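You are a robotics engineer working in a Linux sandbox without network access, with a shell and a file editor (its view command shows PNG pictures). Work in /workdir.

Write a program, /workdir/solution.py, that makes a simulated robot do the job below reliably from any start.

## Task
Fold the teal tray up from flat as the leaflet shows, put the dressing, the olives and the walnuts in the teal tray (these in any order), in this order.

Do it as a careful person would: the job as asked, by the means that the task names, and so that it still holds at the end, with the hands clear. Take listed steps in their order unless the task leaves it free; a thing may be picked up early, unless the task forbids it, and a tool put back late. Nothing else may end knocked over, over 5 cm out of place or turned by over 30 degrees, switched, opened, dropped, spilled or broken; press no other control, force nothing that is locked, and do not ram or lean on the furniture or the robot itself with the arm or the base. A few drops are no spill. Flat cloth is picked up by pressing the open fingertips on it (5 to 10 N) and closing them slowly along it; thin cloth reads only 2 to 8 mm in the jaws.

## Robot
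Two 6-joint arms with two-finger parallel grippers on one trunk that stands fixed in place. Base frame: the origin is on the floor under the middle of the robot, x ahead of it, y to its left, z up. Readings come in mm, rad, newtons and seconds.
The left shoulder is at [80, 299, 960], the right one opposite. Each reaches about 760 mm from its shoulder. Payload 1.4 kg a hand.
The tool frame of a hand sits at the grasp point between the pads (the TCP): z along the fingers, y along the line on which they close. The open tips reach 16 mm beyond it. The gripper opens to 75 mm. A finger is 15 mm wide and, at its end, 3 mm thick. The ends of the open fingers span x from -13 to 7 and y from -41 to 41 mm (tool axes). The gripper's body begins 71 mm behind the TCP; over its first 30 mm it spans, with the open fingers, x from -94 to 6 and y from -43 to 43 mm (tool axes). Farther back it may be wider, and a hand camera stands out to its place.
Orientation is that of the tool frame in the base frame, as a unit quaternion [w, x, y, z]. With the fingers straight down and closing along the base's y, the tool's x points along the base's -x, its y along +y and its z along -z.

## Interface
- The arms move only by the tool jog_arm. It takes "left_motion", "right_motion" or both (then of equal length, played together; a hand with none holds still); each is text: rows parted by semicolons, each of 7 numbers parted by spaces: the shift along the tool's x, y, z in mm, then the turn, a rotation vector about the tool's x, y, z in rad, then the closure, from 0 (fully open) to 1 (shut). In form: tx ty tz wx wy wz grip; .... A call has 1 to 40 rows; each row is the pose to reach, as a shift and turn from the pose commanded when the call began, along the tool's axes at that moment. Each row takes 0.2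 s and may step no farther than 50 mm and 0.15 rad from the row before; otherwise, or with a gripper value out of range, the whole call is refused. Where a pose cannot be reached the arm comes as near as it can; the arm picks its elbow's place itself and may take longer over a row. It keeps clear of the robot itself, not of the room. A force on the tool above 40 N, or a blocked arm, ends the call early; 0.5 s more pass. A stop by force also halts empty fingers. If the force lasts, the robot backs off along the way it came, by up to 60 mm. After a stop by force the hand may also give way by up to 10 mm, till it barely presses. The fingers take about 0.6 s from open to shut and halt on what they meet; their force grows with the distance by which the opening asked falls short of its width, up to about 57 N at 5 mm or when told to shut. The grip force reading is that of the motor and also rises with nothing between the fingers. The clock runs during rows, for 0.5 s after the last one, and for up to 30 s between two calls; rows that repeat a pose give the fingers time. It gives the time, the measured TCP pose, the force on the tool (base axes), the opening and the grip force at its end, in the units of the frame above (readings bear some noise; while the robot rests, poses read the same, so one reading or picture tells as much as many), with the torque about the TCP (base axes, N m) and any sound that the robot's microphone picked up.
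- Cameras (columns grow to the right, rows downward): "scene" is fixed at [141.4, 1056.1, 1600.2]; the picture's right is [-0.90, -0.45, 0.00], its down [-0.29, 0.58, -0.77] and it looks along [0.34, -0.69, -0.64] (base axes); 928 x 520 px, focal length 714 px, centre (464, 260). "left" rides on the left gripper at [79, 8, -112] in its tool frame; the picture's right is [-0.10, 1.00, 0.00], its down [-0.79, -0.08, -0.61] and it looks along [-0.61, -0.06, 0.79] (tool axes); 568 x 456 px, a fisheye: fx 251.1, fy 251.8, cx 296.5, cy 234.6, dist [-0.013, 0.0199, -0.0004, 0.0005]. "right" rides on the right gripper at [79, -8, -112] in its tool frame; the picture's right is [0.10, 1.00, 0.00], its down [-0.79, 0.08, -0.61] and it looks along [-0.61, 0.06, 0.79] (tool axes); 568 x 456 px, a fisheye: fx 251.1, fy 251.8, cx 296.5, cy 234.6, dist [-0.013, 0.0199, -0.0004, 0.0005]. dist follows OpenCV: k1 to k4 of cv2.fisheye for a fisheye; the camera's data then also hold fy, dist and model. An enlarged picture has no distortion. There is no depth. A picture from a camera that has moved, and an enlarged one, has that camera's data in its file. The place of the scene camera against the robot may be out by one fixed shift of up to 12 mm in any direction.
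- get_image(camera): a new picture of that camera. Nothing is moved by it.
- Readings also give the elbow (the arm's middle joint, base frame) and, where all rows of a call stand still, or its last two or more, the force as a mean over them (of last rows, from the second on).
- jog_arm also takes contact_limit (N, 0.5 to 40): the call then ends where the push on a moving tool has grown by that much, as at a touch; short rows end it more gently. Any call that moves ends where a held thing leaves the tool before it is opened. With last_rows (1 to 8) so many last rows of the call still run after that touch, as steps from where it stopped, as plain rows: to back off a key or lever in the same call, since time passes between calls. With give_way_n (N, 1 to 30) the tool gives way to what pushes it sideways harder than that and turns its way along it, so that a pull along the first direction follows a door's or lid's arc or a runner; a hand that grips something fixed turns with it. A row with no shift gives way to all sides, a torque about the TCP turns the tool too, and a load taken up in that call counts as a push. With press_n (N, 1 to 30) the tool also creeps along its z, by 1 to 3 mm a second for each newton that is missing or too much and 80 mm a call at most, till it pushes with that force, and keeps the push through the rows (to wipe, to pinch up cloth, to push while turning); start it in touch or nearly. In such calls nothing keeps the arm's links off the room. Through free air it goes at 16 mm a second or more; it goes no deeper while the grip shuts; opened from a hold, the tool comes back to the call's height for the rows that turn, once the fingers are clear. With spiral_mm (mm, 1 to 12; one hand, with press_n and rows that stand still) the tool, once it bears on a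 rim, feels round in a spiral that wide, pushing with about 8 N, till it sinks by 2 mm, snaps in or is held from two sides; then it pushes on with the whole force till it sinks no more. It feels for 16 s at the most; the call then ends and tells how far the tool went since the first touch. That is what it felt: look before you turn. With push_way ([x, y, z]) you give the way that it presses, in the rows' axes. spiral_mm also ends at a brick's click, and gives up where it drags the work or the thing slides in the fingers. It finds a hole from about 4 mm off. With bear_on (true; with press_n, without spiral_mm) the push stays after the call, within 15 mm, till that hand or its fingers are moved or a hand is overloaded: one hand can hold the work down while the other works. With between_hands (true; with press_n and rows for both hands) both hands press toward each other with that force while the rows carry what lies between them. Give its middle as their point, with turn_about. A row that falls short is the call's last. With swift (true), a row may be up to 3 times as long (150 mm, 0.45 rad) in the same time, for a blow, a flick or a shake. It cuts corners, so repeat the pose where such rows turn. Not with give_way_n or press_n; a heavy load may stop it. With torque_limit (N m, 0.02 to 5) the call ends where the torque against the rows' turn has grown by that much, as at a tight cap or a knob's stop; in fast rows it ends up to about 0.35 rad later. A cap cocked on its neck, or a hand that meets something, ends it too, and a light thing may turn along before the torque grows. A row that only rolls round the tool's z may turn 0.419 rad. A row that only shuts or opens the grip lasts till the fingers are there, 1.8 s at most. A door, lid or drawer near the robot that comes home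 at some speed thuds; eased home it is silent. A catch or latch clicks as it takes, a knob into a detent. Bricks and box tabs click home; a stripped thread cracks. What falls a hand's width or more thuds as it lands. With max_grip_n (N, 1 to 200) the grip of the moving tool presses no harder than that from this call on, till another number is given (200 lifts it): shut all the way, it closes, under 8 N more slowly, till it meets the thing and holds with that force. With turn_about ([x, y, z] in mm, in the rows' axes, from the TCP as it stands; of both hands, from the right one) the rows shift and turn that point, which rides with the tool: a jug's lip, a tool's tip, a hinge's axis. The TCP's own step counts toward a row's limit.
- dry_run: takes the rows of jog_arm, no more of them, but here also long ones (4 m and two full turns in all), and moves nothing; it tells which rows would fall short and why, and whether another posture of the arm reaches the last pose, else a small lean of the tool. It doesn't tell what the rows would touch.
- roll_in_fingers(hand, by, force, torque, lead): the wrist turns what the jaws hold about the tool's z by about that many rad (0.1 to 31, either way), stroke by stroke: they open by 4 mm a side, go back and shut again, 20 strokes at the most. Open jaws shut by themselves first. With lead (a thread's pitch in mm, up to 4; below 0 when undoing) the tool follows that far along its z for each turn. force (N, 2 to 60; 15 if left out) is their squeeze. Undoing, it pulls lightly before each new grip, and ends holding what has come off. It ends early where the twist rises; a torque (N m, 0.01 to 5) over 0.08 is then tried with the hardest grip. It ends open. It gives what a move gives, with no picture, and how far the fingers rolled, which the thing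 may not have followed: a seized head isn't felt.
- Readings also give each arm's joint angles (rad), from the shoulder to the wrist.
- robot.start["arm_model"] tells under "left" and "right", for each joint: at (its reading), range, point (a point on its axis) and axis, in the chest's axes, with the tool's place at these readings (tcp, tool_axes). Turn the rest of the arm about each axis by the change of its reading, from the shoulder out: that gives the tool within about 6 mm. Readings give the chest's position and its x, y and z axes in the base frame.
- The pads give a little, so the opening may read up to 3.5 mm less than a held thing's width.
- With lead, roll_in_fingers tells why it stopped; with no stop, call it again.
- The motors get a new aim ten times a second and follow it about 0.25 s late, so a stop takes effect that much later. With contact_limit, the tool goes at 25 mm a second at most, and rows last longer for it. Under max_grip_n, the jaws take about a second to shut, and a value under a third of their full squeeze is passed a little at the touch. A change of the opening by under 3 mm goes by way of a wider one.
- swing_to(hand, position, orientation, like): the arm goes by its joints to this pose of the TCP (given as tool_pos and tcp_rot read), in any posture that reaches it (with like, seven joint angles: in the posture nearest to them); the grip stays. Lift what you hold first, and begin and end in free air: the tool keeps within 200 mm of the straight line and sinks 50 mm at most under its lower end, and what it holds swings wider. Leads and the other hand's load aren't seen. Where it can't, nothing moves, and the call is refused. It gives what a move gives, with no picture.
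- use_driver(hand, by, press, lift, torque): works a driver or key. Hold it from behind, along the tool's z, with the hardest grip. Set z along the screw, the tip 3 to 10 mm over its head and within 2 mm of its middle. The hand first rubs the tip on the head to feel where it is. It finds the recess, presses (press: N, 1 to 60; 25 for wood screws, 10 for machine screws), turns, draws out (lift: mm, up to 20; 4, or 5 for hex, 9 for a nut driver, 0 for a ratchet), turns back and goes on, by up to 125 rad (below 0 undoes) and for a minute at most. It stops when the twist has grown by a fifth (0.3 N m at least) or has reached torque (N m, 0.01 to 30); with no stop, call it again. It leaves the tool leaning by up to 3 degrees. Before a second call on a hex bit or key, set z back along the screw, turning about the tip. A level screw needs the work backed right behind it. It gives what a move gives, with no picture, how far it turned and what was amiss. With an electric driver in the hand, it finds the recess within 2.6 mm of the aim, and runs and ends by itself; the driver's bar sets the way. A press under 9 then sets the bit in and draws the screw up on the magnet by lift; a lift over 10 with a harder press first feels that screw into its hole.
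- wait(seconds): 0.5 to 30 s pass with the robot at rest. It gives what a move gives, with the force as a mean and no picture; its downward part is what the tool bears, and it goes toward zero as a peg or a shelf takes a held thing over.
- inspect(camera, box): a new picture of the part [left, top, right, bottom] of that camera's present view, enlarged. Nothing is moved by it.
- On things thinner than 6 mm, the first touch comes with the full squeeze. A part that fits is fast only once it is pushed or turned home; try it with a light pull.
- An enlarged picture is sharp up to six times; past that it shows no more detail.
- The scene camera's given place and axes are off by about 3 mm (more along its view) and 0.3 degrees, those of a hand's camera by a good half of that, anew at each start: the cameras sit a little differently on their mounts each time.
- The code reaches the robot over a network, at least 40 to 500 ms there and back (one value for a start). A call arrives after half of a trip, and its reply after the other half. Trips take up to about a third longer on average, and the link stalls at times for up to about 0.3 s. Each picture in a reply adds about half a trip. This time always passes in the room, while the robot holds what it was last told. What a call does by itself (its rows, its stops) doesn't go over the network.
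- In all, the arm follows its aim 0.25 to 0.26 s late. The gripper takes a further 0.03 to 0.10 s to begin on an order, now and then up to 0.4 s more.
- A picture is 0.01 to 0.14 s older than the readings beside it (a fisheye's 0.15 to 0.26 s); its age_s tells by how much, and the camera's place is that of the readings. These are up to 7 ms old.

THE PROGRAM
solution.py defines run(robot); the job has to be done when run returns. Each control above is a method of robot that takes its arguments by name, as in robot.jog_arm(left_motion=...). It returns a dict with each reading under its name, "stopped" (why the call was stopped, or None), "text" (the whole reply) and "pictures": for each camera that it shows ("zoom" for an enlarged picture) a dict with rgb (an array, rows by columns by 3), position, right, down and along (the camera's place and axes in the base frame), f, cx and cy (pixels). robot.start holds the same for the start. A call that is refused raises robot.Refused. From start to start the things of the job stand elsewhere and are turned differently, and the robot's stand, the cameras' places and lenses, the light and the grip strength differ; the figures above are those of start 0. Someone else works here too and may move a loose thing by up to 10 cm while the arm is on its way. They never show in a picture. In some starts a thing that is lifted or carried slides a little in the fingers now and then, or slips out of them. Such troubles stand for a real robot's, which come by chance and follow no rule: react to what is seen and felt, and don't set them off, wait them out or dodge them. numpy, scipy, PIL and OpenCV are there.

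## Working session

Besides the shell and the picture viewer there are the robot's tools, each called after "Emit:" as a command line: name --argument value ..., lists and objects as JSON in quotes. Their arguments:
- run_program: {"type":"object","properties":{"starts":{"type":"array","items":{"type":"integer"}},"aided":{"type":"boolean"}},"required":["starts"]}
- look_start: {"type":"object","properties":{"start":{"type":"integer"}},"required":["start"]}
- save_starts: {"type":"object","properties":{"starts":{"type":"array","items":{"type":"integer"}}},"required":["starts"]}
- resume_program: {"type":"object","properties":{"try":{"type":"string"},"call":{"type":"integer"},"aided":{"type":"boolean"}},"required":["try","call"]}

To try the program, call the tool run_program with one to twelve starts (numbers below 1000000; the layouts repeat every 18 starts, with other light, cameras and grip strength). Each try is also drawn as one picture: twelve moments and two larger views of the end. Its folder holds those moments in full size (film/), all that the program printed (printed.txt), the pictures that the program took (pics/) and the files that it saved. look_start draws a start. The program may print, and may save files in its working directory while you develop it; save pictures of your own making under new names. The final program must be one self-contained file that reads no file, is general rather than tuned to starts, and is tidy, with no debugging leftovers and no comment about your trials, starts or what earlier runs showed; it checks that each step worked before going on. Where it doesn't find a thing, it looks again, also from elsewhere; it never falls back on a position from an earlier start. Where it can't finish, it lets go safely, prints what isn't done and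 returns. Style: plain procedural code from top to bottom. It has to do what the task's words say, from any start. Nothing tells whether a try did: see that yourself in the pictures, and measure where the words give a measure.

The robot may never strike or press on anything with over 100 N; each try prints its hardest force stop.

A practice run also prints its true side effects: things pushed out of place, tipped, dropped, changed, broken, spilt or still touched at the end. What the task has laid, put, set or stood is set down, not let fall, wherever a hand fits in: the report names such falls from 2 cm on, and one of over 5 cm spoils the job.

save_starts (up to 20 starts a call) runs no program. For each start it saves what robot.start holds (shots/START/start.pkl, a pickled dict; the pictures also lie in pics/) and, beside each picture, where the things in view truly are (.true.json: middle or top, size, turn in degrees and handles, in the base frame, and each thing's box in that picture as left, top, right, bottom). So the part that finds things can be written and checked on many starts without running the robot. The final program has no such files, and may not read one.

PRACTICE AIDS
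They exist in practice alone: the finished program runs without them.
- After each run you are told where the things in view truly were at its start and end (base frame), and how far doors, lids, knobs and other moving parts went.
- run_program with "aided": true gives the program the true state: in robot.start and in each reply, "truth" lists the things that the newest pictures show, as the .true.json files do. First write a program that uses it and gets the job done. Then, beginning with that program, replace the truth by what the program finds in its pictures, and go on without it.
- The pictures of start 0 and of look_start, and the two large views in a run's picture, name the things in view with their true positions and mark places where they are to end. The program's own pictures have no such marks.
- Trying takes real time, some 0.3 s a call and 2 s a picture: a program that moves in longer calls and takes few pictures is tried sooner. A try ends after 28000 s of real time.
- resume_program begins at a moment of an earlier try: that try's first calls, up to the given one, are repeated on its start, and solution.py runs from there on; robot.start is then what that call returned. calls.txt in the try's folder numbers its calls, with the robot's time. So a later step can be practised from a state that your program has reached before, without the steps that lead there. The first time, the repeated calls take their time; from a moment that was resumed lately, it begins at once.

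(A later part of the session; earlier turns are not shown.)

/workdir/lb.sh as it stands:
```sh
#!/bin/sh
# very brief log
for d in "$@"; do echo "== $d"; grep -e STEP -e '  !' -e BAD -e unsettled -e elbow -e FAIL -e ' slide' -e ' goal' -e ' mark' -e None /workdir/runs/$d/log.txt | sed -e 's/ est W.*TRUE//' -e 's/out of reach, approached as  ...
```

```bash
cd /workdir; cat src/p2.py src/p3.py
```

```text
# ------------------------------------------------------------------ survey

def require(condition, failure):
    if not condition:
        raise RuntimeError(failure)


def find_blank():
    """Find the flat blank and the table's edge through the left hand's camera."""
    for place in (None, (300, 150, 1040), (330, 320, 1040), (330, 0, 1040)):
        if place:
            glide('left', pose(place, lean(0, 10)), closure=0)
        view = take_picture('left')
        fit = fit_tray(view, search_tray(view, on_table(450, 150, 90), {}, 300, 90), {})
        if well_seen(fit):
            correction = levelling(view, fit.tray)
            view.pose, tray = correction @ view.pose, correction @ fit.tray
            S.tray = {hand: on_table(*tray[:2, 3], yaw_of(tray) % 180) for hand in HANDS}
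            S.edge = find_table_edge(view, tray)
            return
    raise RuntimeError('the blank was not found')


def survey_jars(names):
    """Look from one place after another till the middle of each named jar's lid is found."""
    found = {}
    for y, azimuth, tilt in ((-200, 5, 22), (-230, 5, 42), (-350, 0, 15), (-100, 25, 25), (50, 35, 15), (None,) * 3):
        if all(name in found for name in names):
            break
        if y is not None:
            glide('right', pose([330, y, 1060], lean(azimuth, tilt)), closure=0)
        view = take_picture('scene' if y is None else 'right')
        fit = max((fit_tray(view, guess, S.angles) for guess in
                   (S.tray['right'], search_tray(view, S.tray['right'], S.angles, 120, 30))), key=quality)
        note('look', 'right', view, (), fit)
        if well_seen(fit) and y is not None:
            correction = levelling(view, fit.tray)
            view.pose, S.tray['right'] = correction @ view.pose, correction @ fit.tray
        for name in names:
            lid = None if name in found else find_lid(view, name, TABLE + BOARD)
            if lid is not None:
                found[name] = lid
        note('survey', view, found)
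    return found


def park_right():
    for _ in range(3):
        S.command['right'] = measured('right')
        height = max(0, 920 - S.command['right'][2, 3])
        if glide('right', lifted('right', height / 2), lifted('right', height), pose([300, -170, 990], lean(35, 20))):
            return


def clear_of_jars(x, jars):
    """The y at which the blank, and the right hand at work on it, keep clear of the jars."""
    beside = [lid[1] + 275 - max(0, abs(lid[0] - x) - 90) for lid in jars.values()]
    return min(max([140, *beside]), 200, 560 - 0.85 * x)


def rest_pose(hand):
    """Over the hand's own end of the tray, from where its camera sees all the panels."""
    return at(hand, [END[hand] * 70, 0, 85], from_end(hand, 36))


def watch(hand, free=()):
    """Go to the rest pose and find the tray again, wherever it has got to."""
    for height in (0, 70, 150):
        goal = raised(rest_pose(hand), height)
        over = raised(goal, 70 * (gap_between(S.command[hand], goal)[0] > 160))
        glide(hand, lifted(hand, max(0, (over - S.command[hand])[2, 3])), over, goal, closure=1)
        before = S.tray[hand]
        if look(hand, free, span=150):
            if gap_between(before, S.tray[hand])[0] > 30:
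                S.tray[OTHER[hand]] = S.tray[hand]
            return
    raise RuntimeError('the tray was lost from sight')


# --------------------------------------------------------- sliding the blank

def hover(hand, u, height, travel=(0, 0, 0)):
    """Bring shut fingers over a spot on the blank's middle line, no more tilted than reach demands.

    Close to the shoulder the hand is turned so that its camera stands out to the side."""
    spot = apply(S.tray[hand], [u, 0, 0])
    nearest = min(np.linalg.norm((place - S.arm[hand].points[0])[:2]) for place in (spot, spot + travel))
    azimuth = azimuth_to(hand, spot) - END[hand] * np.interp(nearest, (200, 310), (70, 0))
    for tilt in range(15, 56, 5):
        axes = lean(azimuth, tilt)
        if all(in_reach(hand, placed(spot + way, axes, HEEL), 0.9) for way in (travel, [0, 0, height])):
            break
    return arrive(hand, [u, 0, height], rot_z(-yaw_of(S.tray[hand])) @ axes,
                  within=4 + height / 4, closure=1, span=150)


def drag(spots, shift, turn):
    """Press fingertips on the flat blank, each at its u, and slide it by a shift and a turn."""
    ways, pulls, touch = {}, {}, {}
    parts = np.linspace(0, 1, int(max(np.linalg.norm(shift) / 10, abs(turn) / 3)) + 3)

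    def pressing(hand, way, pull, down=12):
        return loaded(hand, pose(way) @ touch[hand], pull - vec(0, 0, down), HEEL)

    for hand, u in spots.items():
        arm = u * S.tray[hand][:3, 0] * [1, 1, 0]
        way = np.array([shift * part + rot_z(turn * part) @ arm - arm for part in parts])
        steps = np.gradient(way, axis=0)
        steps /= np.linalg.norm(steps, axis=1, keepdims=True) + 0.2
        ways[hand], pulls[hand] = way + 4 * steps * parts[:, None], 5 * steps
        if not (hover(hand, u, 110, way[-1]) and hover(hand, u, 15, way[-1])):
            return
        touch[hand] = raised(S.command[hand], CARD - tip_in_tray(hand)[2])
    going = (move({hand: [pressing(hand, 0, 0, down) for down in (0, 4, 8, 12)] for hand in spots}, step=6)
             and move({hand: [pressing(hand, *row) for row in zip(ways[hand], pulls[hand])] for hand in spots},
                      step=12, press_n=9))
    aims = {hand: ways[hand][-1] for hand in spots}
    for _ in range(3):
        short = {hand: (apply(touch[hand], HEEL) + ways[hand][-1] - apply(measured(hand), HEEL)) * [1, 1, 0]
                 for hand in spots}
        note('short', short, [S.reading[h + '_wrist_force'] for h in spots])
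        if not (going and 6 < max(map(np.linalg.norm, short.values())) < 40):
            break
        aims = {hand: aims[hand] + short[hand] for hand in spots}
        going = move({hand: [pressing(hand, aims[hand], pulls[hand][-1])] for hand in spots}, step=5, press_n=9)
    move({hand: [placed(apply(measured(hand), HEEL) + [0, 0, z], touch[hand][:3, :3], HEEL) for z in (8, 25, 90)]
          for hand in spots}, step=20)
    for hand, tray in S.tray.items():
        S.tray[hand] = pose(shift) @ turned_about(tray[:3, 3], rot_z(turn)) @ tray


def slide_blank(goal):
    """Bring the flat blank to where both hands can work on it."""
    for _ in range(8):
        require(hover('left', 0, 110) or hover('left', 0, 220), 'the blank was lost from sight')
        tray = S.tray['right'] = S.tray['left']
        shift, turn = (goal - tray)[:3, 3] * [1, 1, 0], yaw_of(goal) - yaw_of(tray)
        note('slide', shift, turn)
        if np.linalg.norm(shift) < 12 and abs(turn) < 6:
            for hand in HANDS:
                watch(hand)
            return
        room = vec(max(0, S.edge + 35 + 125 * abs(tray[0, 0]) - goal[0, 3]), 0, 0)
        if abs(turn) < 6 or np.linalg.norm(shift + room) > 45:
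            drag({'left': 0}, shift + room, 0)
        else:
            drag({'left': 125, 'right': -125}, shift, turn)
            park_right()
    raise RuntimeError('the blank could not be slid into reach')


# ---------------------------------------------------------- the long walls

def press_down(hand, spot, axes, force, outward):
    """The rows that bring a fingertip down on the card and make it bear on it."""
    return [at(hand, [*spot, CARD], axes)] + [
        pushing(hand, [*spot, CARD], axes, vec(0, outward, -force) * part) for part in (0.3, 0.65, 1)]


def lift_off(hand, spot, axes, height):
    move({hand: [at(hand, [*spot, z], axes) for z in (CARD, 8, height)]}, step=20)


def crease_wall(wall):
    """One hand holds a long wall flat; the other swings the rest of the blank up from its far rim.

    A rim that lies on the table is lifted by the friction of the outer finger's pad."""
    side = -wall[1]
    lifter, holder = ('right', 'left') if side > 0 else ('left', 'right')
    tilt, u, spot = (14, -70, (0, -64)) if side > 0 else (20, 80, (-18, 64))
    holding, held = from_end(holder, 36), max(0, S.angles[wall] - 2)
    rim = 92 * vec(*cos_sin(held)) + 42 * vec(*cos_sin(max(0, S.angles['wall', side]) + held))
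    radius, slope = np.linalg.norm(rim), np.degrees(np.arctan2(rim[1], rim[0]))
    flat = rim[1] < 14
    low = 0 if flat else rim[1] - 12
    v = rim[0] - 46 + (rim[1] - low) * 0.2
    axes = rot_z(14 * flat) @ rot_x(-4 * side * flat) @ from_end(lifter, tilt)
    inward = 9 if rim[1] < 6 else 6

    def finger(gap=56):
        point = HEEL + [0, (gap / 2 if flat else -2.2) * side * np.sign(axes[1, 1]), 0]
        return point, 1 - gap / 75 * flat

    def at_rim(out, z, share, down):
        force = vec(0, -side * inward * share, -down * flat)
        return pushing(lifter, [u, side * (v + out), low + z], axes, force, point)

    def swung(angle, share=1):
        c, s = cos_sin(angle + slope)
        point, closure = finger(np.interp(angle, (15, 42), (56, 10)))
        return pushing(lifter, [u, side * (radius * c - 46), radius * s - rim[1] + low + sunk], axes,
                       vec(0, -side * inward * share, 0), point), closure

    point, closure = finger()
    glide(lifter, at(lifter, [u, side * 105, 55], axes, point), closure=closure)
    arrive(holder, [*spot, 45], holding, within=30, closure=1, span=150)
    arrive(holder, [*spot, 8 + held / 2], holding, within=3)
    look(lifter, span=45)
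    arrive(lifter, [u, side * (v + 3 if held < 1 else 94), low + 5], axes, point, within=1.5)
    move({holder: press_down(holder, spot, holding, 30, 5 * side),
          lifter: [S.command[lifter], at_rim(3, 3, 0, 0), at_rim(2, 0, 0, 0), at_rim(2, 0, 0, 10)]})
    sunk = np.clip(tip_in_tray(lifter, point)[2], -4, 3) if flat else 0
    nudges = [(0.6, 7), (1, 7), (1.4, 7), (1.4, 7), (1, 10), (0.6, 14), (0.6, 14), (1, 11)]
    move({lifter: [at_rim(0, sunk, share, down) for share, down in nudges]})
    note('tip', 'push', lifter, point)
    arc = [angle for angle in (0.7, 2, 4, 6.5, 9, 12, 15, *range(18, 62, 4)) if angle + slope < 62]
    move({lifter: [at_rim(0, sunk, 1, down) for down in (8, 5, 3, 1)] + [swung(angle) for angle in arc]})
    dwell(4)
    note('tip', 'top', lifter, finger(10)[0])
    move({lifter: [swung(52 - slope, 0.5), swung(42 - slope, 0), at(lifter, [u, side * 105, 55], axes)]})
    lift_off(holder, spot, holding, 50)
    glide(holder, rest_pose(holder))
    S.angles[wall] = max(S.angles[wall], 20)
    glide(lifter, lifted(lifter, 25), rest_pose(lifter), closure=1)
    watch('left', WALLS)


def raise_wall(wall):
    """One hand holds the floor down; the other pushes a creased wall up and well past upright."""
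    side = wall[1]
    pusher, holder = ('right', 'left') if side > 0 else ('left', 'right')
    ramp, u, spot = 20 * (side > 0), -55 * side, (20 * side, -16 * side)
    axes, holding = rot_x(-ramp) @ from_end(pusher, 40), from_end(holder, 39)
    point = HEEL + [0, -2.2 * side * np.sign(axes[1, 1]), 0]

    def push(v, z, inward, down=0):
        return pushing(pusher, [u, side * v, z], axes, vec(0, -side * inward, -down), point)

    def contact(angle):
        c, s = cos_sin(max(angle, 5))
        z = max(42 * s - np.interp(angle, (start, start + 15, 70, 85), (15, 10, 10, 14)), 5)
        return 46 + 42 * c + (42 * s - z) * max(np.tan(np.radians(12 - ramp)), -c / s) + s, z

    def reached():
        return side * tip_in_tray(pusher, point)[1]

    glide(pusher, at(pusher, [u - 20 * side, side * 105, 65], axes, point), closure=1)
    arrive(holder, [*spot, 60], holding, within=5, closure=1, span=150)
    move({holder: [at(holder, [*spot, z], holding) for z in (50, 30, 12, 5)]
          + press_down(holder, spot, holding, 30, 4 * side)})
    note('tip', 'press', holder, HEEL)
    look(pusher, [wall], span=45)
    start = min(S.angles[wall], 65)
    v, z = contact(start)
    arrive(pusher, [u, side * (v + 6), z], axes, point, within=3)
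    move({pusher: [push(v, z, force) for force in (2, 4, 6)]
          + [push(*contact(angle), 8.5) for angle in np.arange(start, 86, 3)]})
    note('tip', '80', pusher, point)
    if reached() < 60:
        move({pusher: [push(44, 26, 6), push(40, 25, 6, 1), push(36, 24, 6, 1), push(32, 23, 6, 2),
                       push(28, 22, 5.5, 3), push(24, 21, 4.5, 3)]}, hold=1)
        v, z = 24, 21
        for _ in range(7):
            past, height = 46 - reached(), tip_in_tray(pusher, point)[2]
            note('tip', 'over', pusher, point)
            if height < 0.68 * past:
                break
            if past < 19:
                v -= min(23 - past, 7)
            else:
                z = max(z - min(height - 0.58 * past, 8), 5)
            move({pusher: [push(v, z, 4.5, 3 if z == 21 else 6)]}, step=2, hold=1)
        dwell(7)
        note('tip', 'top', pusher, point)
        move({pusher: [push(28, 21, 3, 2), push(38, 22, 2), push(50, 24, 0)]}, step=25)
        S.angles[wall] = 82
    move({pusher: [at(pusher, [u, side * 75, 32], axes, point),
                   at(pusher, [u - 10 * side, side * 75, 65], axes, point)]}, step=25)
    lift_off(holder, spot, holding, 65)
    glide(holder, rest_pose(holder))
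    glide(pusher, rest_pose(pusher))
    watch('left', WALLS + [('ear', 1, side)])
    S.angles['ear', -1, side] = S.angles['ear', 1, side]        # the floor bends both ears back alike


def repeat_until(name, angle, step, *arguments):
    """Do a step until the crease it works on is seen to rest at the angle or more."""
    for _ in range(6):
        if S.angles[name] >= angle:
            return
        step(*arguments)
        note('step', step.__name__, name)
    require(S.angles[name] >= angle, 'the %s did not stay bent' % name[0])


def at_station(station, step, wall):
    """Do a step on a wall, after sliding the blank back into reach if it has strayed."""
    distance, angle = gap_between(S.tray['left'], station)
    if distance > 50 or angle > 0.3:
        park_right()
        slide_blank(station)
    step(wall)


def fold_long_walls(station):
    slide_blank(station)
    for step, angle in ((crease_wall, 16), (raise_wall, 78)):
        for wall in WALLS:
            repeat_until(wall, angle, at_station, station, step, wall)


# ------------------------------------------------- holding the tray by a wall

def pinch(hand, wall, u, tilt):
    """Take a long wall between the fingers; it then stands upright."""
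    axes = from_end(hand, tilt)
    for _ in range(3):
        v = wall[1] * (46 + 20 * cos_sin(S.angles[wall])[0])
        if arrive(hand, [u, v, 65], axes, TIP, closure=0.55, span=150):
            glide(hand, at(hand, [u, v, 13], axes, TIP), speed=25)
            set_fingers(hand, 1)
            note('tip', 'pinch', hand, TIP)
            if 0.4 < finger_gap(hand) < 4:
                return
            let_go(hand)
    raise RuntimeError('a wall of the tray could not be taken hold of')


def let_go(hand):
    set_fingers(hand, min(0.6, S.closure[hand]))
    glide(hand, lifted(hand, 65))
    S.command[hand] = measured(hand)


def carry(shift, turn):
    """Lift the tray a little by its near wall, shift and turn it, and set it down."""
    pinch('left', NEAR, -30 if turn > 45 else 0, 0)
    tray, held = S.tray['left'], inv(S.tray['left']) @ S.command['left']
    inward = min(0, S.edge + 115 - tray[0, 3] - shift[0] / 2) * (turn > 45)
    frames = [pose(shift * part + [inward * np.sin(np.pi * part) ** 2, 0, 0]) @ tray @ pose(axes=rot_z(turn * part))
              for part in np.linspace(0, 1, 13)]
    if glide('left', *[raised(frame @ held, 16) for frame in frames], speed=35):
        glide('left', frames[-1] @ held, speed=15)
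    note('tip', 'carried', 'left', TIP)
    now = measured('left') @ inv(held)
    S.tray['left'] = pose([*now[:2, 3], tray[2, 3]], tray[:3, :3] @ rot_z(yaw_of(now) - yaw_of(tray)))
    let_go('left')


def bring(goal, reverse=False):
    """Set the tray down at a goal, its other end toward the left hand if reversed."""
    park_right()
    for _ in range(5):
        tray = S.tray['left']
        shift = (goal - tray)[:3, 3] * [1, 1, 0]
        turn = (yaw_of(goal) + 180 * reverse - yaw_of(tray) + 90) % 360 - 90
        note('mark', 'bring', shift, turn)
        if np.linalg.norm(shift) < 20 and abs(turn) < 9:
            break
        carry(shift, turn)
        require(any(arrive('left', [0, 0, height], from_end('left', 0), within=30, span=150)
                    for height in (100, 180)), 'the tray was lost from sight')
    else:
        raise RuntimeError('the tray could not be moved')
    if reverse:
        S.tray['left'] = S.tray['left'] @ pose(axes=rot_z(180))
        S.angles = {(name[0], *(-sign for sign in name[1:])): angle for name, angle in S.angles.items()}
        glide('left', *[at('left', [0, 0, 110], lean(azimuth, 0)) for azimuth in (0, -60, -120)])
    S.tray['right'] = S.tray['left']
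    watch('left', WALLS + [name for name in EARS if S.angles[name] < 45])


# ------------------------------------------------------------------ the ends

def tuck_ear(ear):
    """The right hand holds a wall upright; the left sweeps its ear round into the tray."""
    side = ear[2]
    wall, axes = ('wall', side), lean(-90, 15 - 5 * side)
    glide('left', at('left', [133, 0, 80], axes, TIP), closure=1)
    pinch('right', wall, -30, 32)
    glide('right', raised(S.command['right'], 4), speed=10)
    resting, S.angles[wall] = S.angles[wall], 90
    c, s = cos_sin(min(0, S.angles[ear]))
    start = 103 + 30 * c, 72 - 32 * s
    arrive('left', [start[0], side * start[1], 55], axes, TIP, span=45)
    way = start, (133, 62), (131, 50), (126, 37), (119, 24), (110, 14), (85, 11), (72, 14), (72, 28)
    move({'left': [at('left', [u, side * v, 10], axes, TIP) for u, v in way]}, step=5)
    dwell(2)
    note('tip', 'ear', 'left', TIP)
    move({'left': [at('left', [74, side * 10, z], axes, TIP) for z in (10, 65)]}, step=15)
    glide('right', raised(S.command['right'], -4), speed=10)
    let_go('right')
    glide('right', raised(rest_pose('right'), 10))
    S.angles[wall], S.angles[ear] = resting, 90
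    watch('left', WALLS + [ear])
    S.angles[ear] = ear_angle(take_picture('left'), S.tray['left'], ear)


def crease_flap():
    """Tip the tray up on its left end, so that the table bends the flap there."""
    park_right()
    pinch('left', NEAR, 15, -12)
    tray, held = S.tray['left'], inv(S.tray['left']) @ S.command['left']
    path = [tray @ pose([0, 0, 3]) @ turned_about([105, 0, 0], rot_y(angle)) @ held
            for angle in range(0, 66, 5)]
    path = [target for target in path if in_reach('left', target, 0.4)]
    glide('left', *path, speed=25)
    dwell(5)
    note('tip', 'tipped', 'left', TIP)
    glide('left', *path[-2::-1], tray @ held, speed=25)
    let_go('left')
    S.angles[OUTER] = 30
    watch('left', WALLS + [OUTER])


def fork(u, z, tilt, gap):
    """The left hand astride the flap, the tip of its inner finger at (u, z)."""
    axes = rot_y(tilt) @ lean(-90, 15)
    inner = TIP + [0, -np.sign(axes[0, 1]) * gap / 2, 0]
    return at('left', [u, 0, z], axes, inner), 1 - gap / 75


def curl_flap():
    """Push the flap upright, over the ears and down inside, till it lies between the fingers."""
    look('left', [OUTER], span=45)
    c, s = cos_sin(S.angles[OUTER])
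    if S.angles['top', 1]:
        gap, (u, z), way = 34, (152, 25), ((111, 28), (109, 48), (80, 46))
    else:
        gap, (u, z) = 42, (121 + 88 * c, 88 * s - 22)
        way = (150, z + 14), (125, 70), (104, 75), (90, 73), (78, 65), (71, 54), (69, 43), (71, 39)
    above, closure = fork(u, z + 58, 22, gap)
    glide('left', above, closure=closure)
    look('left', [OUTER])
    glide('left', fork(u, z, 22, gap)[0])
    move({'left': [fork(*spot, 22, gap) for spot in way]}, step=4, hold=1)
    for spot in (73, 33, 16, 36), (77, 26, 12, 31.5), (79, 20, 8, 28), (81, 14, 4, 25):
        move({'left': [fork(*spot)]}, step=4, hold=1)
    note('tip', 'roll', 'left', TIP)


def latch_flap():
    """Squeeze the curled flap low down, then stroke its tab into the slot; True once it clicks."""
    clicks = S.clicks
    for z in (0, -4, -8):
        move({'left': [fork(82, z, 0, 25)]}, step=5, hold=2)
        floor = tip_in_tray('left', TIP)[2]
        move({'left': [(fork(101, floor, 0, 6)[0], 1)]}, hold=3, max_grip_n=35)
        note('tip', 'shut', 'left', TIP)
        if finger_gap('left') < 8:
            break
    for attempt in range(4):
        if S.clicks > clicks:
            break
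        if attempt:
            for z in (floor, floor + 18):
                move({'left': [fork(96, z, 0, 11)]}, step=3, hold=2, max_grip_n=200)
            move({'left': [(fork(100, floor + 18, 0, 6)[0], 1)]}, hold=3, max_grip_n=25)
            note('tip', 'again', 'left', TIP)
        set_fingers('left', 1, hold=5, max_grip_n=6)
        move({'left': [fork(100, floor - 8, 0, 6)[0]]}, step=2, hold=3, max_grip_n=6)
        note('tip', 'seat', 'left', TIP)
    move({'left': [(fork(100, floor + 2, 0, 6)[0], 0.7)]}, hold=4, max_grip_n=200)
    return S.clicks > clicks


def roll_flap():
    """The right hand holds the tray while the left makes the flap into a double end wall."""
    start, closure = fork(130, 110, 0, 42)
    glide('left', lifted('left', 30), start, closure=closure)
    watch('right')
    pinch('right', NEAR, -30, 32)
    resting, S.angles[NEAR] = S.angles[NEAR], 90
    curl_flap()
    latched = latch_flap()
    glide('left', lifted('left', 90))
    let_go('right')
    glide('right', raised(rest_pose('right'), 10))
    S.angles[NEAR] = resting
    S.angles[OUTER], S.angles['top', 1], S.angles['inner', 1] = (90, 90, 90) if latched else (52, 56, 50)
    watch('left', WALLS + [OUTER])


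def fold_ends(station):
    for reverse in (False, True):
        bring(station, reverse)
        watch('right')
        for side in (1, -1):
            repeat_until(('ear', 1, side), 70, tuck_ear, ('ear', 1, side))
    for reverse in (False, True):
        bring(station, reverse)
        repeat_until(OUTER, 18, crease_flap)
        repeat_until(OUTER, 78, roll_flap)
```

```bash
cd /workdir; cat src/p1.py src/dbg.py
```

```text
# ---------------------------------------------------------- seeing the tray

def hinge(point, axis, degrees):
    return turned_about([*point, CARD / 2], rotation(vec(*axis) * np.radians(degrees)))


def panels(angles):
    """Each panel's pose in the tray's frame at these crease angles, and its outline when flat."""
    result = [(np.eye(4), [(105.3, 46), (-105.3, 46), (-105.3, -46), (105.3, -46)])]
    ear = [(103, 48.3), (141, 48.3), (145, 52.3), (145, 70.5), (120, 85.5), (103, 86.5)]
    flap = [('outer', [(105.3, 47), (147.4, 47), (147.4, -47), (105.3, -47)]),
            ('top', [(147.4, 44), (152.1, 44), (152.1, -44), (147.4, -44)]),
            ('inner', [(152.1, 44), (192.8, 41), (192.8, -41), (152.1, -44)])]
    for side in (1, -1):
        wall = hinge((0, 46 * side), (side, 0, 0), angles.get(('wall', side), 0))
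        result.append((wall, np.multiply([(103, 46), (103, 88), (-103, 88), (-103, 46)], (1, side))))
        for end in (1, -1):
            crease = hinge((103 * end, 0), (0, -end, 0), angles.get(('ear', end, side), 0))
            result.append((wall @ crease, np.multiply(ear, (end, side))))
    for end in (1, -1):
        frame = np.eye(4)
        for name, outline in flap:
            frame = frame @ hinge((outline[0][0] * end, 0), (0, -end, 0), angles.get((name, end), 0))
            result.append((frame, np.multiply(outline, (end, 1))))
    return [(frame, np.array(outline, float)) for frame, outline in result]


def outline_samples():
    """Points round each flat panel, the directions along and out of its edge, and its number."""
    points, along, outward, numbers = [], [], [], []
    for number, (_, outline) in enumerate(panels({})):
        for a, b in zip(outline, np.roll(outline, -1, 0)):
            length = np.linalg.norm(b - a)
            if length < 6:
                continue
            way = (b - a) / length
            normal = vec(way[1], -way[0])
            normal *= np.sign(normal @ (a - outline.mean(0)))
            for distance in np.linspace(2, length - 2, max(2, int(length / 4))):
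                points.append([*(a + way * distance), CARD / 2])
                along.append([*way, 0])
                outward.append([*normal, 0])
                numbers.append(number)
    return np.array(points), np.array(along), np.array(outward), np.array(numbers)


OUTLINE = outline_samples()


def prepare(picture):
    """A picture with its camera's pose and the masks that the searches use."""
    rgb = picture['rgb'].astype(np.float32)
    red, green, blue = cv2.split(cv2.GaussianBlur(rgb, (0, 0), 1.0))
    teal = (green > np.minimum(1.28 * red + 5, red + 40)) & (blue > 0.95 * red + 3) & (blue < 1.08 * green)
    light = ~teal & (green > max(0.3 * np.percentile(green, 90), 0.75 * np.median(np.r_[0, green[teal]])))
    axes = np.stack([picture['right'], picture['down'], picture['along']], 1)
    return SimpleNamespace(
        lens=picture, pose=pose(picture['position'], Rotation.from_matrix(axes).as_matrix()),
        rgb=cv2.GaussianBlur(rgb, (0, 0), 0.6),
        teal=teal.astype(np.float32), light=light.astype(np.float32))


def take_picture(camera):
    view = prepare(took(S.robot.get_image(camera=camera))['pictures'][camera])
    if camera in HANDS:
        view.pose = measured(camera) @ inv(as_read(camera)) @ view.pose
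    return view


def project(view, points):
    x, y, z = np.moveaxis(apply(inv(view.pose), points), -1, 0)
    lens = view.lens
    if lens.get('model') == 'fisheye':
        radius = np.hypot(x, y) + 1e-9
        angle = np.arctan2(radius, z)
        scale = angle * np.polyval([*lens['dist'][::-1], 1], angle ** 2) / radius
    else:
        scale = 1 / np.maximum(z, 1)
    return np.stack([lens['cx'] + lens['f'] * x * scale,
                     lens['cy'] + lens.get('fy', lens['f']) * y * scale], -1)


def sample(image, pixels):
    return cv2.remap(image, pixels.astype(np.float32), None, cv2.INTER_LINEAR)


def silhouette(view, tray, angles):
    mask = np.zeros(view.teal.shape, np.uint8)
    for frame, outline in panels(angles):
        rim = np.linspace(outline, np.roll(outline, -1, 0), 8, endpoint=False, axis=1).reshape(-1, 2)
        for z in (0, CARD):
            pixels = project(view, apply(tray @ frame, np.c_[rim, np.full(len(rim), z)]))
            cv2.fillPoly(mask, [np.clip(pixels * 16, -3e4, 3e4).astype(np.int32)], 1, shift=4)
    return mask.astype(np.float32)


def panel_points(tray, angles, points, numbers):
    frames = np.array([tray @ frame for frame, _ in panels(angles)])[numbers]
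    return np.einsum('nij,nj->ni', frames[:, :3, :3], points) + frames[:, :3, 3]


def match_edges(view, tray, angles, reach):
    """Points on the model's silhouette, each with the teal edge found across it within reach."""
    points, along, outward, numbers = OUTLINE
    world = panel_points(tray, angles, points, numbers)
    pixels = project(view, world)
    along, outward, upward = (project(view, panel_points(tray, angles, points + way, numbers)) - pixels
                              for way in (along, outward, vec(0, 0, 1)))
    normals = np.c_[along[:, 1], -along[:, 0]] / (np.linalg.norm(along, axis=1, keepdims=True) + 1e-9)
    normals *= np.sign((normals * outward).sum(1, keepdims=True))
    face = np.sign((normals * upward).sum(1, keepdims=True)) * CARD / 2
    points, pixels = points + face * [0, 0, 1], pixels + face * upward

    mask = silhouette(view, tray, angles)
    scale = view.lens['f'] / np.linalg.norm(world - view.pose[:3, 3], axis=1)
    keep = (sample(mask, (pixels - 4 * normals)[None])[0] > 0.5) & (apply(inv(view.pose), world)[:, 2] > 10)
    for distance in (2.5, 4, 6):
        keep &= sample(mask, (pixels + normals * distance * np.maximum(1, 0.8 * scale)[:, None])[None])[0] < 0.01
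    points, numbers, pixels, normals = points[keep], numbers[keep], pixels[keep], normals[keep]
    if not keep.any():
        return points, numbers, pixels, normals

    margin = max(3, round(2.5 * np.median(scale[keep])))
    offsets = np.arange(-reach - margin - 2, reach + margin + 2.1)
    lines = pixels[:, None] + offsets[:, None] * normals[:, None]
    teal, colour = sample(view.teal, lines) > 0.5, sample(view.rgb, lines)
    red, green = colour[..., 0], colour[..., 1]
    i = np.arange(margin + 2, len(offsets) - margin - 2)
    inner, outer = i - margin, i + margin
    rise = red[:, outer] - red[:, inner]
    is_edge = (teal[:, inner] & teal[:, inner - 1] & ~teal[:, outer] & ~teal[:, outer + 1]
               & (rise > np.minimum(0.45 * red[:, inner] + 6, 55))
               & (green[:, outer] > 0.8 * green[:, inner]))
    score = np.minimum(red[:, i + 1] - red[:, i - 1], rise) / (red[:, outer] + 1)
    score *= is_edge * (1 - 0.5 * np.abs(offsets[i]) / reach)
    around, line = i[score.argmax(1), None] + np.arange(-2, 3), np.arange(len(points))[:, None]
    weight = np.maximum(red[line, around + 1] - red[line, around - 1], 0) ** 2 + 1e-6
    pixels = pixels + normals * ((weight * offsets[around]).sum(1) / weight.sum(1))[:, None]
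    keep = score.max(1) > 0.08
    return points[keep], numbers[keep], pixels[keep], normals[keep]


def fit_tray(view, guess, angles, free=(), slack=25):
    """Fit the tray's pose, and within some slack the crease angles named in free, to a picture."""
    spread = np.r_[30, 30, 10, 0.08, 0.08, 0.2, [slack] * len(free)]

    def state(x):
        x = x * spread
        return (pose(x[:3]) @ turned_about(guess[:3, 3], rotation(x[3:6])) @ guess,
                {**angles, **{name: angles.get(name, 0) + d for name, d in zip(free, x[6:])}})

    def misses(x):
        return ((project(view, panel_points(*state(x), points, numbers)) - pixels) * normals).sum(1)

    x, unit = np.zeros(len(spread)), np.eye(len(spread))
    for reach in (40, 30, 20, 12, 8, 5, 4, 3):
        points, numbers, pixels, normals = match_edges(view, *state(x), reach)
        if len(points) < 8:
            return SimpleNamespace(tray=guess, angles=angles, edges=0, overlap=0)
        miss = misses(x)
        slope = np.stack([(misses(x + 1e-3 * way) - miss) / 1e-3 for way in unit], 1)
        change = np.zeros(len(x))
        for width in np.maximum(0.7, reach / vec(1, 2, 4, 5, 5)):
            weight = 1 / (2 * width * (1 + ((miss + slope @ change) / width) ** 2)) ** 2
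            normal = slope.T @ (slope * weight[:, None]) + unit
            change = np.linalg.solve(normal, -slope.T @ (weight * miss) - x)
        x = x + change
    tray, fitted = state(x)
    mask = silhouette(view, tray, fitted)
    band = cv2.dilate(mask, np.ones((31, 31), np.uint8)) - mask
    right = (mask * view.teal).sum()
    wrong = (mask * view.light).sum() + (band * view.teal).sum()
    return SimpleNamespace(tray=tray, angles=fitted, edges=int((np.abs(misses(x)) < 1.5).sum()),
                           overlap=right / (right + wrong + 1))


def scan_creases(view, tray, angles, free):
    """The angles with each free crease set where the tray's shape covers teal clearly better, if it does."""
    gain = view.teal - view.light
    for name in free:
        trials = [angles] + [{**angles, name: angle} for angle in range(-60 * (name[0] == 'ear'), 101, 10)]
        scores = np.array([(silhouette(view, tray, trial) * gain).sum() for trial in trials])
        if scores.max() > scores[0] + 150:
            angles = trials[scores.argmax()]
    return angles


def ear_angle(view, tray, ear):
    """The angle at which an ear's outline lies on edges in the picture, in front of teal or not."""
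    points, along, _, numbers = OUTLINE
    keep = (points[:, 0] * ear[1] > 108) & (points[:, 1] * ear[2] > 48)
    shade, scores = np.log(cv2.GaussianBlur(view.rgb, (0, 0), 0.8) + 8), {}
    for angle in range(-45, 121, 5):
        pixels, ahead = (project(view, panel_points(tray, {**S.angles, ear: angle}, places[keep], numbers[keep]))
                         for places in (points, points + along))
        normals = (ahead - pixels)[:, ::-1] * [1, -1]
        normals /= np.linalg.norm(normals, axis=1, keepdims=True) + 1e-9
        lines = sample(shade, pixels[:, None] + np.arange(-4, 5)[:, None] * normals[:, None])
        scores[angle] = np.minimum(np.abs(lines[:, 3:] - lines[:, :-3]).max((1, 2)), 0.4).mean()
    return max(scores, key=scores.get)


def search_tray(view, centre, angles, span, turn):
    """The pose, within a span and a turn of centre, where the tray's shape covers teal best."""
    card = panel_points(np.eye(4), angles, OUTLINE[0] - 6 * OUTLINE[2], OUTLINE[3])[::4]
    hull = cv2.convexHull(card[:, :2].astype(np.float32))[:, 0]
    ways = np.stack(cos_sin(np.arange(0, 360, 10)), 1)
    ring = np.c_[np.r_[hull + 35 * hull / np.linalg.norm(hull, axis=1, keepdims=True),
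                       ways * (np.abs(hull).max(0) + 70)], np.zeros(len(hull) + len(ways))]
    steps = np.arange(-span, span + 1, 15.0)
    places = np.stack(np.meshgrid(steps, steps, 0), -1).reshape(-1, 1, 3)
    gain, best = cv2.GaussianBlur(view.teal - view.light, (0, 0), 3), (-np.inf, centre)
    for yaw in np.arange(-turn, turn + 1, 10):
        inside, outside = (project(view, apply(centre, places + p @ rot_z(yaw).T)) for p in (card, ring))
        score = sample(gain, inside).mean(1) - sample(view.teal, outside).mean(1)
        if score.max() > best[0]:
            best = score.max(), centre @ pose(places[score.argmax(), 0], rot_z(yaw))
    return best[1]


def levelling(view, tray):
    """The correction of a camera's pose that brings the tray it sees flat onto the table."""
    wrist = view.pose[:3, 3]
    turn = turned_about(wrist, rotation(np.cross(tray[:3, 2], [0, 0, 1])))
    return raised(turn, TABLE - apply(turn, tray[:3, 3])[2])


def find_table_edge(view, tray):
    """The x of the table's front edge, or the nearest x seen if the table runs on past it."""
    x, y = np.meshgrid(np.arange(120, tray[0, 3] - 60, 2), np.arange(-260, 261, 10))
    best, edge = 0.2, None
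    for slope in np.arange(-0.1, 0.11, 0.02):
        pixels = project(view, np.stack([x + slope * y, tray[1, 3] + y, TABLE + 0 * x], -1))
        blue = sample(view.rgb[..., 2], pixels)
        seen = (sample(np.ones_like(view.teal), pixels) > 0.99) & (blue > 3)
        step = np.log((blue[:, 8:] + 8) / (blue[:, :-8] + 8)) * seen[:, :-8]
        step = np.convolve(np.median(step, 0), np.ones(5) / 5, 'same')
        if step.max() > best:
            best, edge = step.max(), x[0, step.argmax() + 4]
    return x[0, seen.mean(0).round().argmax()] if edge is None else edge


def at(hand, position, axes, point=HEEL):
    """The tool pose that puts a tool point at a position in the tray's frame."""
    return S.tray[hand] @ placed(position, axes, point)


def pushing(hand, position, axes, force, point=HEEL):
    return loaded(hand, at(hand, position, axes, point), S.tray[hand][:3, :3] @ force, point)


def tip_in_tray(hand, point=HEEL):
    return apply(inv(S.tray[hand]) @ measured(hand), point)


def holding_jar():
    return S.closure['right'] == 1 and 38 < finger_gap('right') < 54


def mask_held_jar(view):
    """Take what the jar in the right hand covers out of the search for the tray."""
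    rim = apply(measured('right'), HOLD) + circle(JAR_RADIUS + 5)
    ends = np.r_[rim + [0, 0, GRASP], rim - [0, 0, JARS[S.held] - GRASP + 6]]
    for image in (view.teal, view.light, view.rgb):
        cv2.fillConvexPoly(image, cv2.convexHull(project(view, ends).astype(np.int32)), 0)


def quality(fit):
    return fit.overlap + fit.edges / 1000


def well_seen(fit):
    return (fit.edges >= 35 and fit.overlap > S.least_overlap
            and fit.tray[2, 2] > 0.975 and abs(fit.tray[2, 3] - TABLE) < 35)


def look(hand, free=(), span=0):
    """Renew a hand's estimate of the tray and of the free crease angles; True if it saw them.

    With a span the tray is also searched for that far from where it was thought to be."""
    S.command[hand] = measured(hand)
    view, guesses = take_picture(hand), [S.tray[hand]]
    if holding_jar():
        mask_held_jar(view)
    if span:
        guesses.append(search_tray(view, S.tray[hand], S.angles, span, 40))
    loose, slack = (free, 25) if free else ([name for name in S.angles if S.angles[name]], 3)
    fit = max((fit_tray(view, guess, S.angles, loose, slack) for guess in guesses), key=quality)
    scanned = scan_creases(view, fit.tray, fit.angles, free)
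    if scanned is not fit.angles:
        fit = max(fit, fit_tray(view, fit.tray, scanned, free), key=quality)
    note('look', hand, view, free, fit)
    if not well_seen(fit):
        return False
    tip, tilt = apply(measured(hand), TIP), np.cross(fit.tray[:3, 2], [0, 0, 1])
    S.skew[hand] = S.skew[hand] + rot_z(-azimuth_to(hand, tip)) @ tilt
    S.tray[hand] = turned_about(tip, rotation(tilt)) @ fit.tray
    S.command[hand] = measured(hand)
    S.angles.update({name: fit.angles[name] for name in free})
    return True


def arrive(hand, position, axes, point=HEEL, within=4, closure=None, span=0):
    """Bring a tool point to a position in the tray's frame, correcting by eye."""
    for _ in range(4):
        glide(hand, at(hand, position, axes, point), closure=closure)
        seen = look(hand, span=span)
        if np.linalg.norm(tip_in_tray(hand, point) - position) < within:
            break
    return seen


# ---------------------------------------------------------- seeing the jars

def lid_blobs(view, name):
    """Outlines of the patches that have a lid's colour, at several degrees of strictness."""
    red, green, blue = cv2.split(view.rgb + 4)
    if name == 'dressing':
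        colour, levels = np.minimum(blue / green, blue / red / 1.2), (1.05, 1.2)
    elif name == 'olives':
        colour, levels = red / green * (blue + 5 > 0.45 * green), (1.9, 2.3, 2.7)
    else:
        bright = (red > 0.45 * np.percentile(green, 90)) & (red > 0.97 * green) & (green > 0.55 * red)
        colour, levels = (green - blue) / red * bright, (0.34, 0.39, 0.45, 0.52)
    for level in levels:
        mask = cv2.morphologyEx((colour > level).astype(np.uint8), cv2.MORPH_OPEN, np.ones((3, 3), np.uint8))
        for contour in cv2.findContours(mask, cv2.RETR_EXTERNAL, cv2.CHAIN_APPROX_NONE)[0]:
            hull = cv2.convexHull(contour)
            if cv2.contourArea(contour) > max(60, 0.8 * cv2.contourArea(hull)):
                yield contour[:, 0].astype(float)


def sharpen_outline(view, blob):
    """Shift each point of an outline to where the colour changes fastest; also gives that change."""
    normals = (np.roll(blob, 3, 0) - np.roll(blob, -3, 0)) @ [[0, 1], [-1, 0]]
    normals /= np.linalg.norm(normals, axis=1, keepdims=True) + 1e-9
    normals *= np.sign((normals * (blob - blob.mean(0))).sum())
    offsets = np.arange(-3, 4.1, 0.5)
    colour = sample(view.rgb, blob[:, None] + offsets[:, None] * normals[:, None])
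    change = np.linalg.norm(colour[:, 2:] - colour[:, :-2], axis=2)
    weight = np.maximum(change - 0.6 * change.max(1, keepdims=True), 0) + 1e-6
    shift = median_filter(weight @ offsets[1:-1] / weight.sum(1), 7, mode='wrap')
    return blob + shift[:, None] * normals, np.percentile(change.max(1), 35)


def sight_line(view, pixel):
    x, y = (pixel - [view.lens['cx'], view.lens['cy']]) / view.lens['f']
    radius = np.hypot(x, y) + 1e-9
    z = radius / np.tan(radius) if view.lens.get('model') == 'fisheye' else 1
    return view.pose[:3, :3] @ [x, y, z]


def fit_lid(view, blob, height):
    """The middle of a level lid, near a height, whose outline fits a blob; and the misfit in mm."""
    ways = np.stack(cos_sin(np.arange(0, 360, 15)), 1)
    rim = circle(JAR_RADIUS)
    extent = (blob @ ways.T).max(0)
    eye, line = view.pose[:3, 3], sight_line(view, blob.mean(0))
    start = eye + line * (height - 4 - eye[2]) / min(line[2], -0.05)
    scale = np.linalg.norm(start - eye) / view.lens['f']

    def misses(centre):
        top, skirt = ((project(view, centre + rim - [0, 0, drop]) @ ways.T).max(0) for drop in (0, LID))
        beyond = extent - np.clip(extent, top, np.maximum(top, skirt))
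        return np.r_[beyond, (centre[2] - height) / 8]

    if not 0.4 < np.ptp(blob, axis=0).max() * scale / (2 * JAR_RADIUS) < 2:
        return start, np.inf
    result = least_squares(misses, start, loss='soft_l1', f_scale=0.7)
    return result.x, np.sqrt(np.mean(result.fun ** 2)) * scale


def find_lid(view, name, foot):
    """Where the middle of a jar's lid is, or None if the picture does not show it whole."""
    height, best = foot + JARS[name], (1.5, None)
    for blob in lid_blobs(view, name):
        outline, contrast = sharpen_outline(view, blob)
        centre, misfit = fit_lid(view, outline, height)
        note('lid', name, centre, misfit, contrast)
        if misfit < best[0] and contrast > 10 and abs(centre[2] - height) < 35 and S.edge < centre[0] < 900:
            best = misfit, centre
    return best[1]


import pickle
np.set_printoptions(precision=0,suppress=True,linewidth=200)
D=SimpleNamespace(truth=None,known={},looks=[],calls=0,last=None,flip=1,raw={})
def thing(n):
    for t in D.truth or ():
        if t['name']==n: return t
def tang():
    t=thing('teal tray')
    if not t or not hasattr(S,'tray'): return D.known
    B=S.tray['left']; y=min((t['yaw'],t['yaw']+180),key=lambda y:-np.cos(np.radians(y))*B[0,0]-np.sin(np.radians(y))*B[1,0])
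    B=on_table(*t['centre'][:2],y); D.B=B
    for x in D.truth:
        if 'now' in x:
            p=apply(inv(B),x['pivot']); n=x['name']; u,v=int(np.sign(p[0])),int(np.sign(p[1]))
            D.raw[n]=x['now']
            D.known[('ear',u,v) if 'ear' in n else ('outer',u) if 'outer' in n else ('top',u) if 'top' in n else ('inner',u) if 'inner' in n else ('wall',v)]=x['now']
    return D.known
def astr(a,short=False):
    g=lambda *k:'%.0f'%a[k] if k in a else '?'
    s='W %s %s'%(g('wall',-1),g('wall',1))
    return s if short else s+''.join(' |%s %s o%s t%s i%s'%(g('ear',e,-1),g('ear',e,1),g('outer',e),g('top',e),g('inner',e)) for e in(1,-1))
def tstr():
    a=tang(); t=thing('teal tray')
    return ('(%d %d y%d t%d) '%(*t['centre'][:2],t['yaw']%180,t['tilt']) if t else '')+astr(a,all(abs(v)<8 for k,v in a.items() if k[0]!='wall'))
def log(*a):
    with open('log.txt','a') as f: print('%d %.0fs'%(D.calls,S.reading['time_s']),*a,file=f)
def save():
    pickle.dump(D.looks,open('looks.pkl','wb'))
def note(kind,*a):
    if kind=='reply':
        r=a[0]; D.calls+=1
        if r.get('truth'): D.truth=r['truth']
        extra=[l for l in r['text'].split('\n') if not l.startswith(('left_','right_','left joints','right joints','chest','time_s','stops so far','scene','picture'))]
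        for h in HANDS:
            if h+'_joint angles' in r and r[h+'_joint angles'][3]<0.5: log('   elbow',h[0],'%.2f'%r[h+'_joint angles'][3])
        if extra and 'left_tool_pos' in r and not r.get('pictures'): log('  !',[l[:150] for l in extra])
    elif kind=='look':
        h,view,free,fit=a; tr=dict(tang())
        D.looks.append(dict(call=D.calls,hand=h,lens={k:v for k,v in view.lens.items() if k!='rgb'},png=cv2.imencode('.png',view.lens['rgb'])[1],prior=S.tray[h],pose=view.pose,angles=dict(S.angles),free=list(free),true=tr,tool=measured(h),fit=vars(fit),B=getattr(D,'B',None)))
        log('   look',h[0],fit.edges,'%.2f'%fit.overlap,'' if well_seen(fit) else 'BAD','d%.0f'%gap_between(S.tray[h],fit.tray)[0],apply(inv(fit.tray)@measured(h),HEEL),np.degrees(S.skew[h][:2]),' '.join('%s%s=%.0f/%.0f'%(k[0][0],''.join('+-'[x<0] for x in k[1:]),fit.angles.get(k,0),tr.get(k,-99)) for k in free))
    elif kind=='tip':
        tag,h,p=a; I=inv(S.tray[h])
        if VERBOSE: took(S.robot.get_image(camera=h))
        log('  ',tag,h[0],tip_in_tray(h,p),'c',apply(I@S.command[h],p),'F',I[:3,:3]@S.reading[h+'_wrist_force'],'g',finger_gap(h),tstr() if VERBOSE else '')
    elif kind=='lid': pass
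    elif kind=='jar':
        n,view,lid,seen=a; t=thing(n); tp=np.r_[t['centre'][:2],t['foot_top_z'][1]] if t else None
        D.looks.append(dict(call=D.calls,hand='jar',name=n,lens={k:v for k,v in view.lens.items() if k!='rgb'},png=cv2.imencode('.png',view.lens['rgb'])[1],pose=view.pose,lid=lid,seen=seen,true=tp,thing=t))
        log('   jar',n,'true',tp,'seen-prior',None if seen is None else seen-lid,'seen-true',None if seen is None or tp is None else seen-tp)
    elif kind=='grip':
        t=thing(a[0]); tang()
        log('  grip',a[0],'tcp',measured('right')[:3,3],'c',S.command['right'][:3,3],'F',np.array(S.reading['right_wrist_force']),'g',finger_gap('right'),t and (t['centre'],t.get('tilt'),apply(inv(D.B),t['centre'])))
    elif kind=='survey':
        log('survey',{n:(p-[*thing(n)['centre'][:2],thing(n)['foot_top_z'][1]] if thing(n) else p) for n,p in a[1].items()})
    elif kind=='step': log('STEP',a[1],'est',astr(S.angles),'TRUE',tstr())
    else: log(kind,*a,tstr())
    if kind in('step','slide','mark'):
        with open('state_%d.pkl'%D.calls,'wb') as f: pickle.dump({k:v for k,v in vars(S).items() if k not in('robot','reading')},f)
VERBOSE=False
_run=run
def run(robot):
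    D.truth=robot.start.get('truth')
    try: _run(robot)
    finally: save()
```

```bash
cd /workdir; awk '$1>=367 && $1<=395' runs/080_start10/log.txt | cut -c1-220; echo; awk '$1>=103 && $1<=131' runs/080_start9/log.txt | cut -c1-260; echo; ./lb.sh 080_start4 | grep -e '!' 
```

```text
367 712s    look l 203 0.97  d6 [72. -4. 89.] [-2. -1.] w-=92/90 w+=92/91 o+=90/89
367 712s STEP ('outer', 1) est W 92 92 |100 100 o90 t90 i90 |95 100 o90 t90 i90 TRUE (360 135 y76 t0) W 90 91 |89 89 o89 t94 i85 |89 89 o89 t94 i86
372 724s    look r 284 0.87  d26 [-334.  -57.  285.] [0. 5.] 
372 724s survey {'dressing': array([ 10.,  11., -21.]), 'olives': array([  5.,  16., -13.]), 'walnuts': array([  6.,  17., -15.])}
372 724s mark dressing (360 135 y76 t0) W 90 91 |89 89 o89 t94 i85 |89 89 o89 t94 i86
373 726s   ! ["right hand out of reach, approached as far as the arm can: row 7 (row 7: the arm would meet the robot's body; short by 6.0 mm and 0.017 rad)"]
374 726s    jar dressing true [ 318. -372.  840.] seen-prior [ -2. -15.  22.] seen-true [ 8. -5.  1.]
375 728s   ! ["right hand out of reach, approached as far as the arm can: row 1 (row 1: the arm would meet the robot's body; short by 9.0 mm and 0.017 rad)"]
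376 728s    jar dressing true [ 318. -372.  840.] seen-prior [-1. -0.  1.] seen-true [ 8. -5.  2.]
377 729s   ! ["right hand out of reach, approached as far as the arm can: row 1 (row 1: the arm would meet the robot's body; short by 4.0 mm and 0.0 rad)"]
378 733s   grip dressing tcp [ 270. -323.  931.] c [ 271. -325.  929.] F [-0. -0. -0.] g 0.0 ([318.0, -372.0, 796.0], 0, array([-502.,  -82.,   56.]))
378 733s   grip dressing tcp [ 270. -323.  931.] c [ 271. -325.  929.] F [-0. -0. -0.] g 0.0 ([318.0, -372.0, 796.0], 0, array([-502.,  -82.,   56.]))
382 740s    look r 294 0.87  d16 [-334.  -58.  287.] [0. 5.] 
382 740s survey {'dressing': array([  9.,  13., -16.]), 'olives': array([  5.,  18., -11.]), 'walnuts': array([  9.,  17., -16.])}
382 740s mark dressing (360 135 y76 t0) W 90 91 |89 89 o89 t94 i85 |89 89 o89 t94 i86
383 742s   ! ["right hand out of reach, approached as far as the arm can: row 8 (row 8: the arm would meet the robot's body; short by 21.0 mm and 0.035 rad)"]
383 742s    unsettled r [-476.  -31.  182.] c [-491.  -29.  165.] F [ 0. -1.  1.] g 72.2 
385 744s    jar dressing true [ 318. -372.  840.] seen-prior [  0. -19.  17.] seen-true [ 9. -6.  0.]
386 745s   ! ["right hand out of reach, approached as far as the arm can: row 1 (row 1: the arm would meet the robot's body; short by 10.0 mm and 0.017 rad)"]
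387 745s    jar dressing true [ 318. -372.  840.] seen-prior [-2.  1.  2.] seen-true [ 7. -6.  2.]
388 746s   ! ["right hand out of reach, approached as far as the arm can: row 1 (row 1: the arm would meet the robot's body; short by 3.0 mm and 0.0 rad)"]
389 750s   grip dressing tcp [ 268. -326.  934.] c [ 268. -327.  931.] F [-0. -1.  1.] g 0.0 ([318.0, -372.0, 796.0], 0, array([-502.,  -82.,   56.]))
389 750s   grip dressing tcp [ 268. -326.  934.] c [ 268. -327.  931.] F [-0. -1.  1.] g 0.0 ([318.0, -372.0, 796.0], 0, array([-502.,  -82.,   56.]))
393 757s    look r 291 0.87  d16 [-335.  -55.  288.] [0. 5.] 
393 757s survey {'dressing': array([  9.,  14., -15.]), 'olives': array([  6.,  18., -11.]), 'walnuts': array([  8.,  18., -15.])}
393 757s mark dressing (360 135 y76 t0) W 90 91 |89 89 o89 t94 i85 |89 89 o89 t94 i86
394 760s   ! ["right hand out of reach, approached as far as the arm can: row 8 (row 8: the arm would meet the robot's body; short by 17.0 mm and 0.017 rad)"]
394 760s    unsettled r [-478.  -31.  182.] c [-490.  -28.  167.] F [-0. -1.  0.] g 71.8 

103 181s    look l 167 0.97  d1 [68. -1. 85.] [ 3. -2.] w-=87/85 w+=24/23 e+-=-0/-1
103 181s STEP ('wall', -1) est W 87 24 |-0 0 o0 t0 i0 |-0 0 o0 t0 i0 TRUE (428 181 y92 t0) W 85 23
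106 186s    look l 139 0.98  d2 [ 19. -16.  61.] [ 3. -2.] 
107 189s    press l [24. -9. -4.] c [ 50.  11. -23.] F [-2. -2. 25.] g 0.0 
108 189s    look r 100 0.98  d6 [-70. 111.  62.] [-1.  1.] w+=23/23
110 191s    look r 82 0.97  d0 [-54.  92.   6.] [-1.  2.] 
111 194s   ! ['stopped in row 8 (left hand): the force on the tool passed its limit at 40 N (the readings are from after the stop); the commanded pose is now the mea']
111 194s    80 r [-57.  84.   5.] c [-57.  84.   5.] F [ 0. -0.  0.] g 0.0 
117 203s    look l 152 0.98  d4 [72.  5. 80.] [ 3. -2.] w-=87/84 w+=26/26 e++=-1/0
117 203s STEP ('wall', 1) est W 87 26 |-0 -1 o0 t0 i0 |-0 -1 o0 t0 i0 TRUE (431 181 y93 t0) W 84 26
120 208s    look l 139 0.98  d4 [ 17. -16.  62.] [ 3. -2.] 
121 211s    press l [25. -9. -4.] c [ 51.  11. -23.] F [-2. -3. 24.] g 0.0 
122 211s    look r 100 0.97  d6 [-72. 114.  65.] [-1.  2.] w+=23/26
124 213s    look r 80 0.97  d4 [-55.  88.   5.] [-2.  2.] 
126 215s    look r 85 0.97  d3 [-57.  89.   3.] [-2.  2.] 
128 217s    look r 81 0.97  d0 [-54.  91.   5.] [-2.  2.] 
129 220s   ! ['stopped in row 6 (left hand): the force on the tool passed its limit at 40 N (the readings are from after the stop); the commanded pose is now the mea']
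129 220s    80 r [-57.  83.   6.] c [-57.  83.   6.] F [1. 0. 1.] g 0.0 

308 668s   ! ['heard: click']
379 840s   ! ['heard: click', 'stopped in row 10 (left hand): the force on the tool passed its limit at 43 N (the readings are from after the stop); the commanded pose is
```

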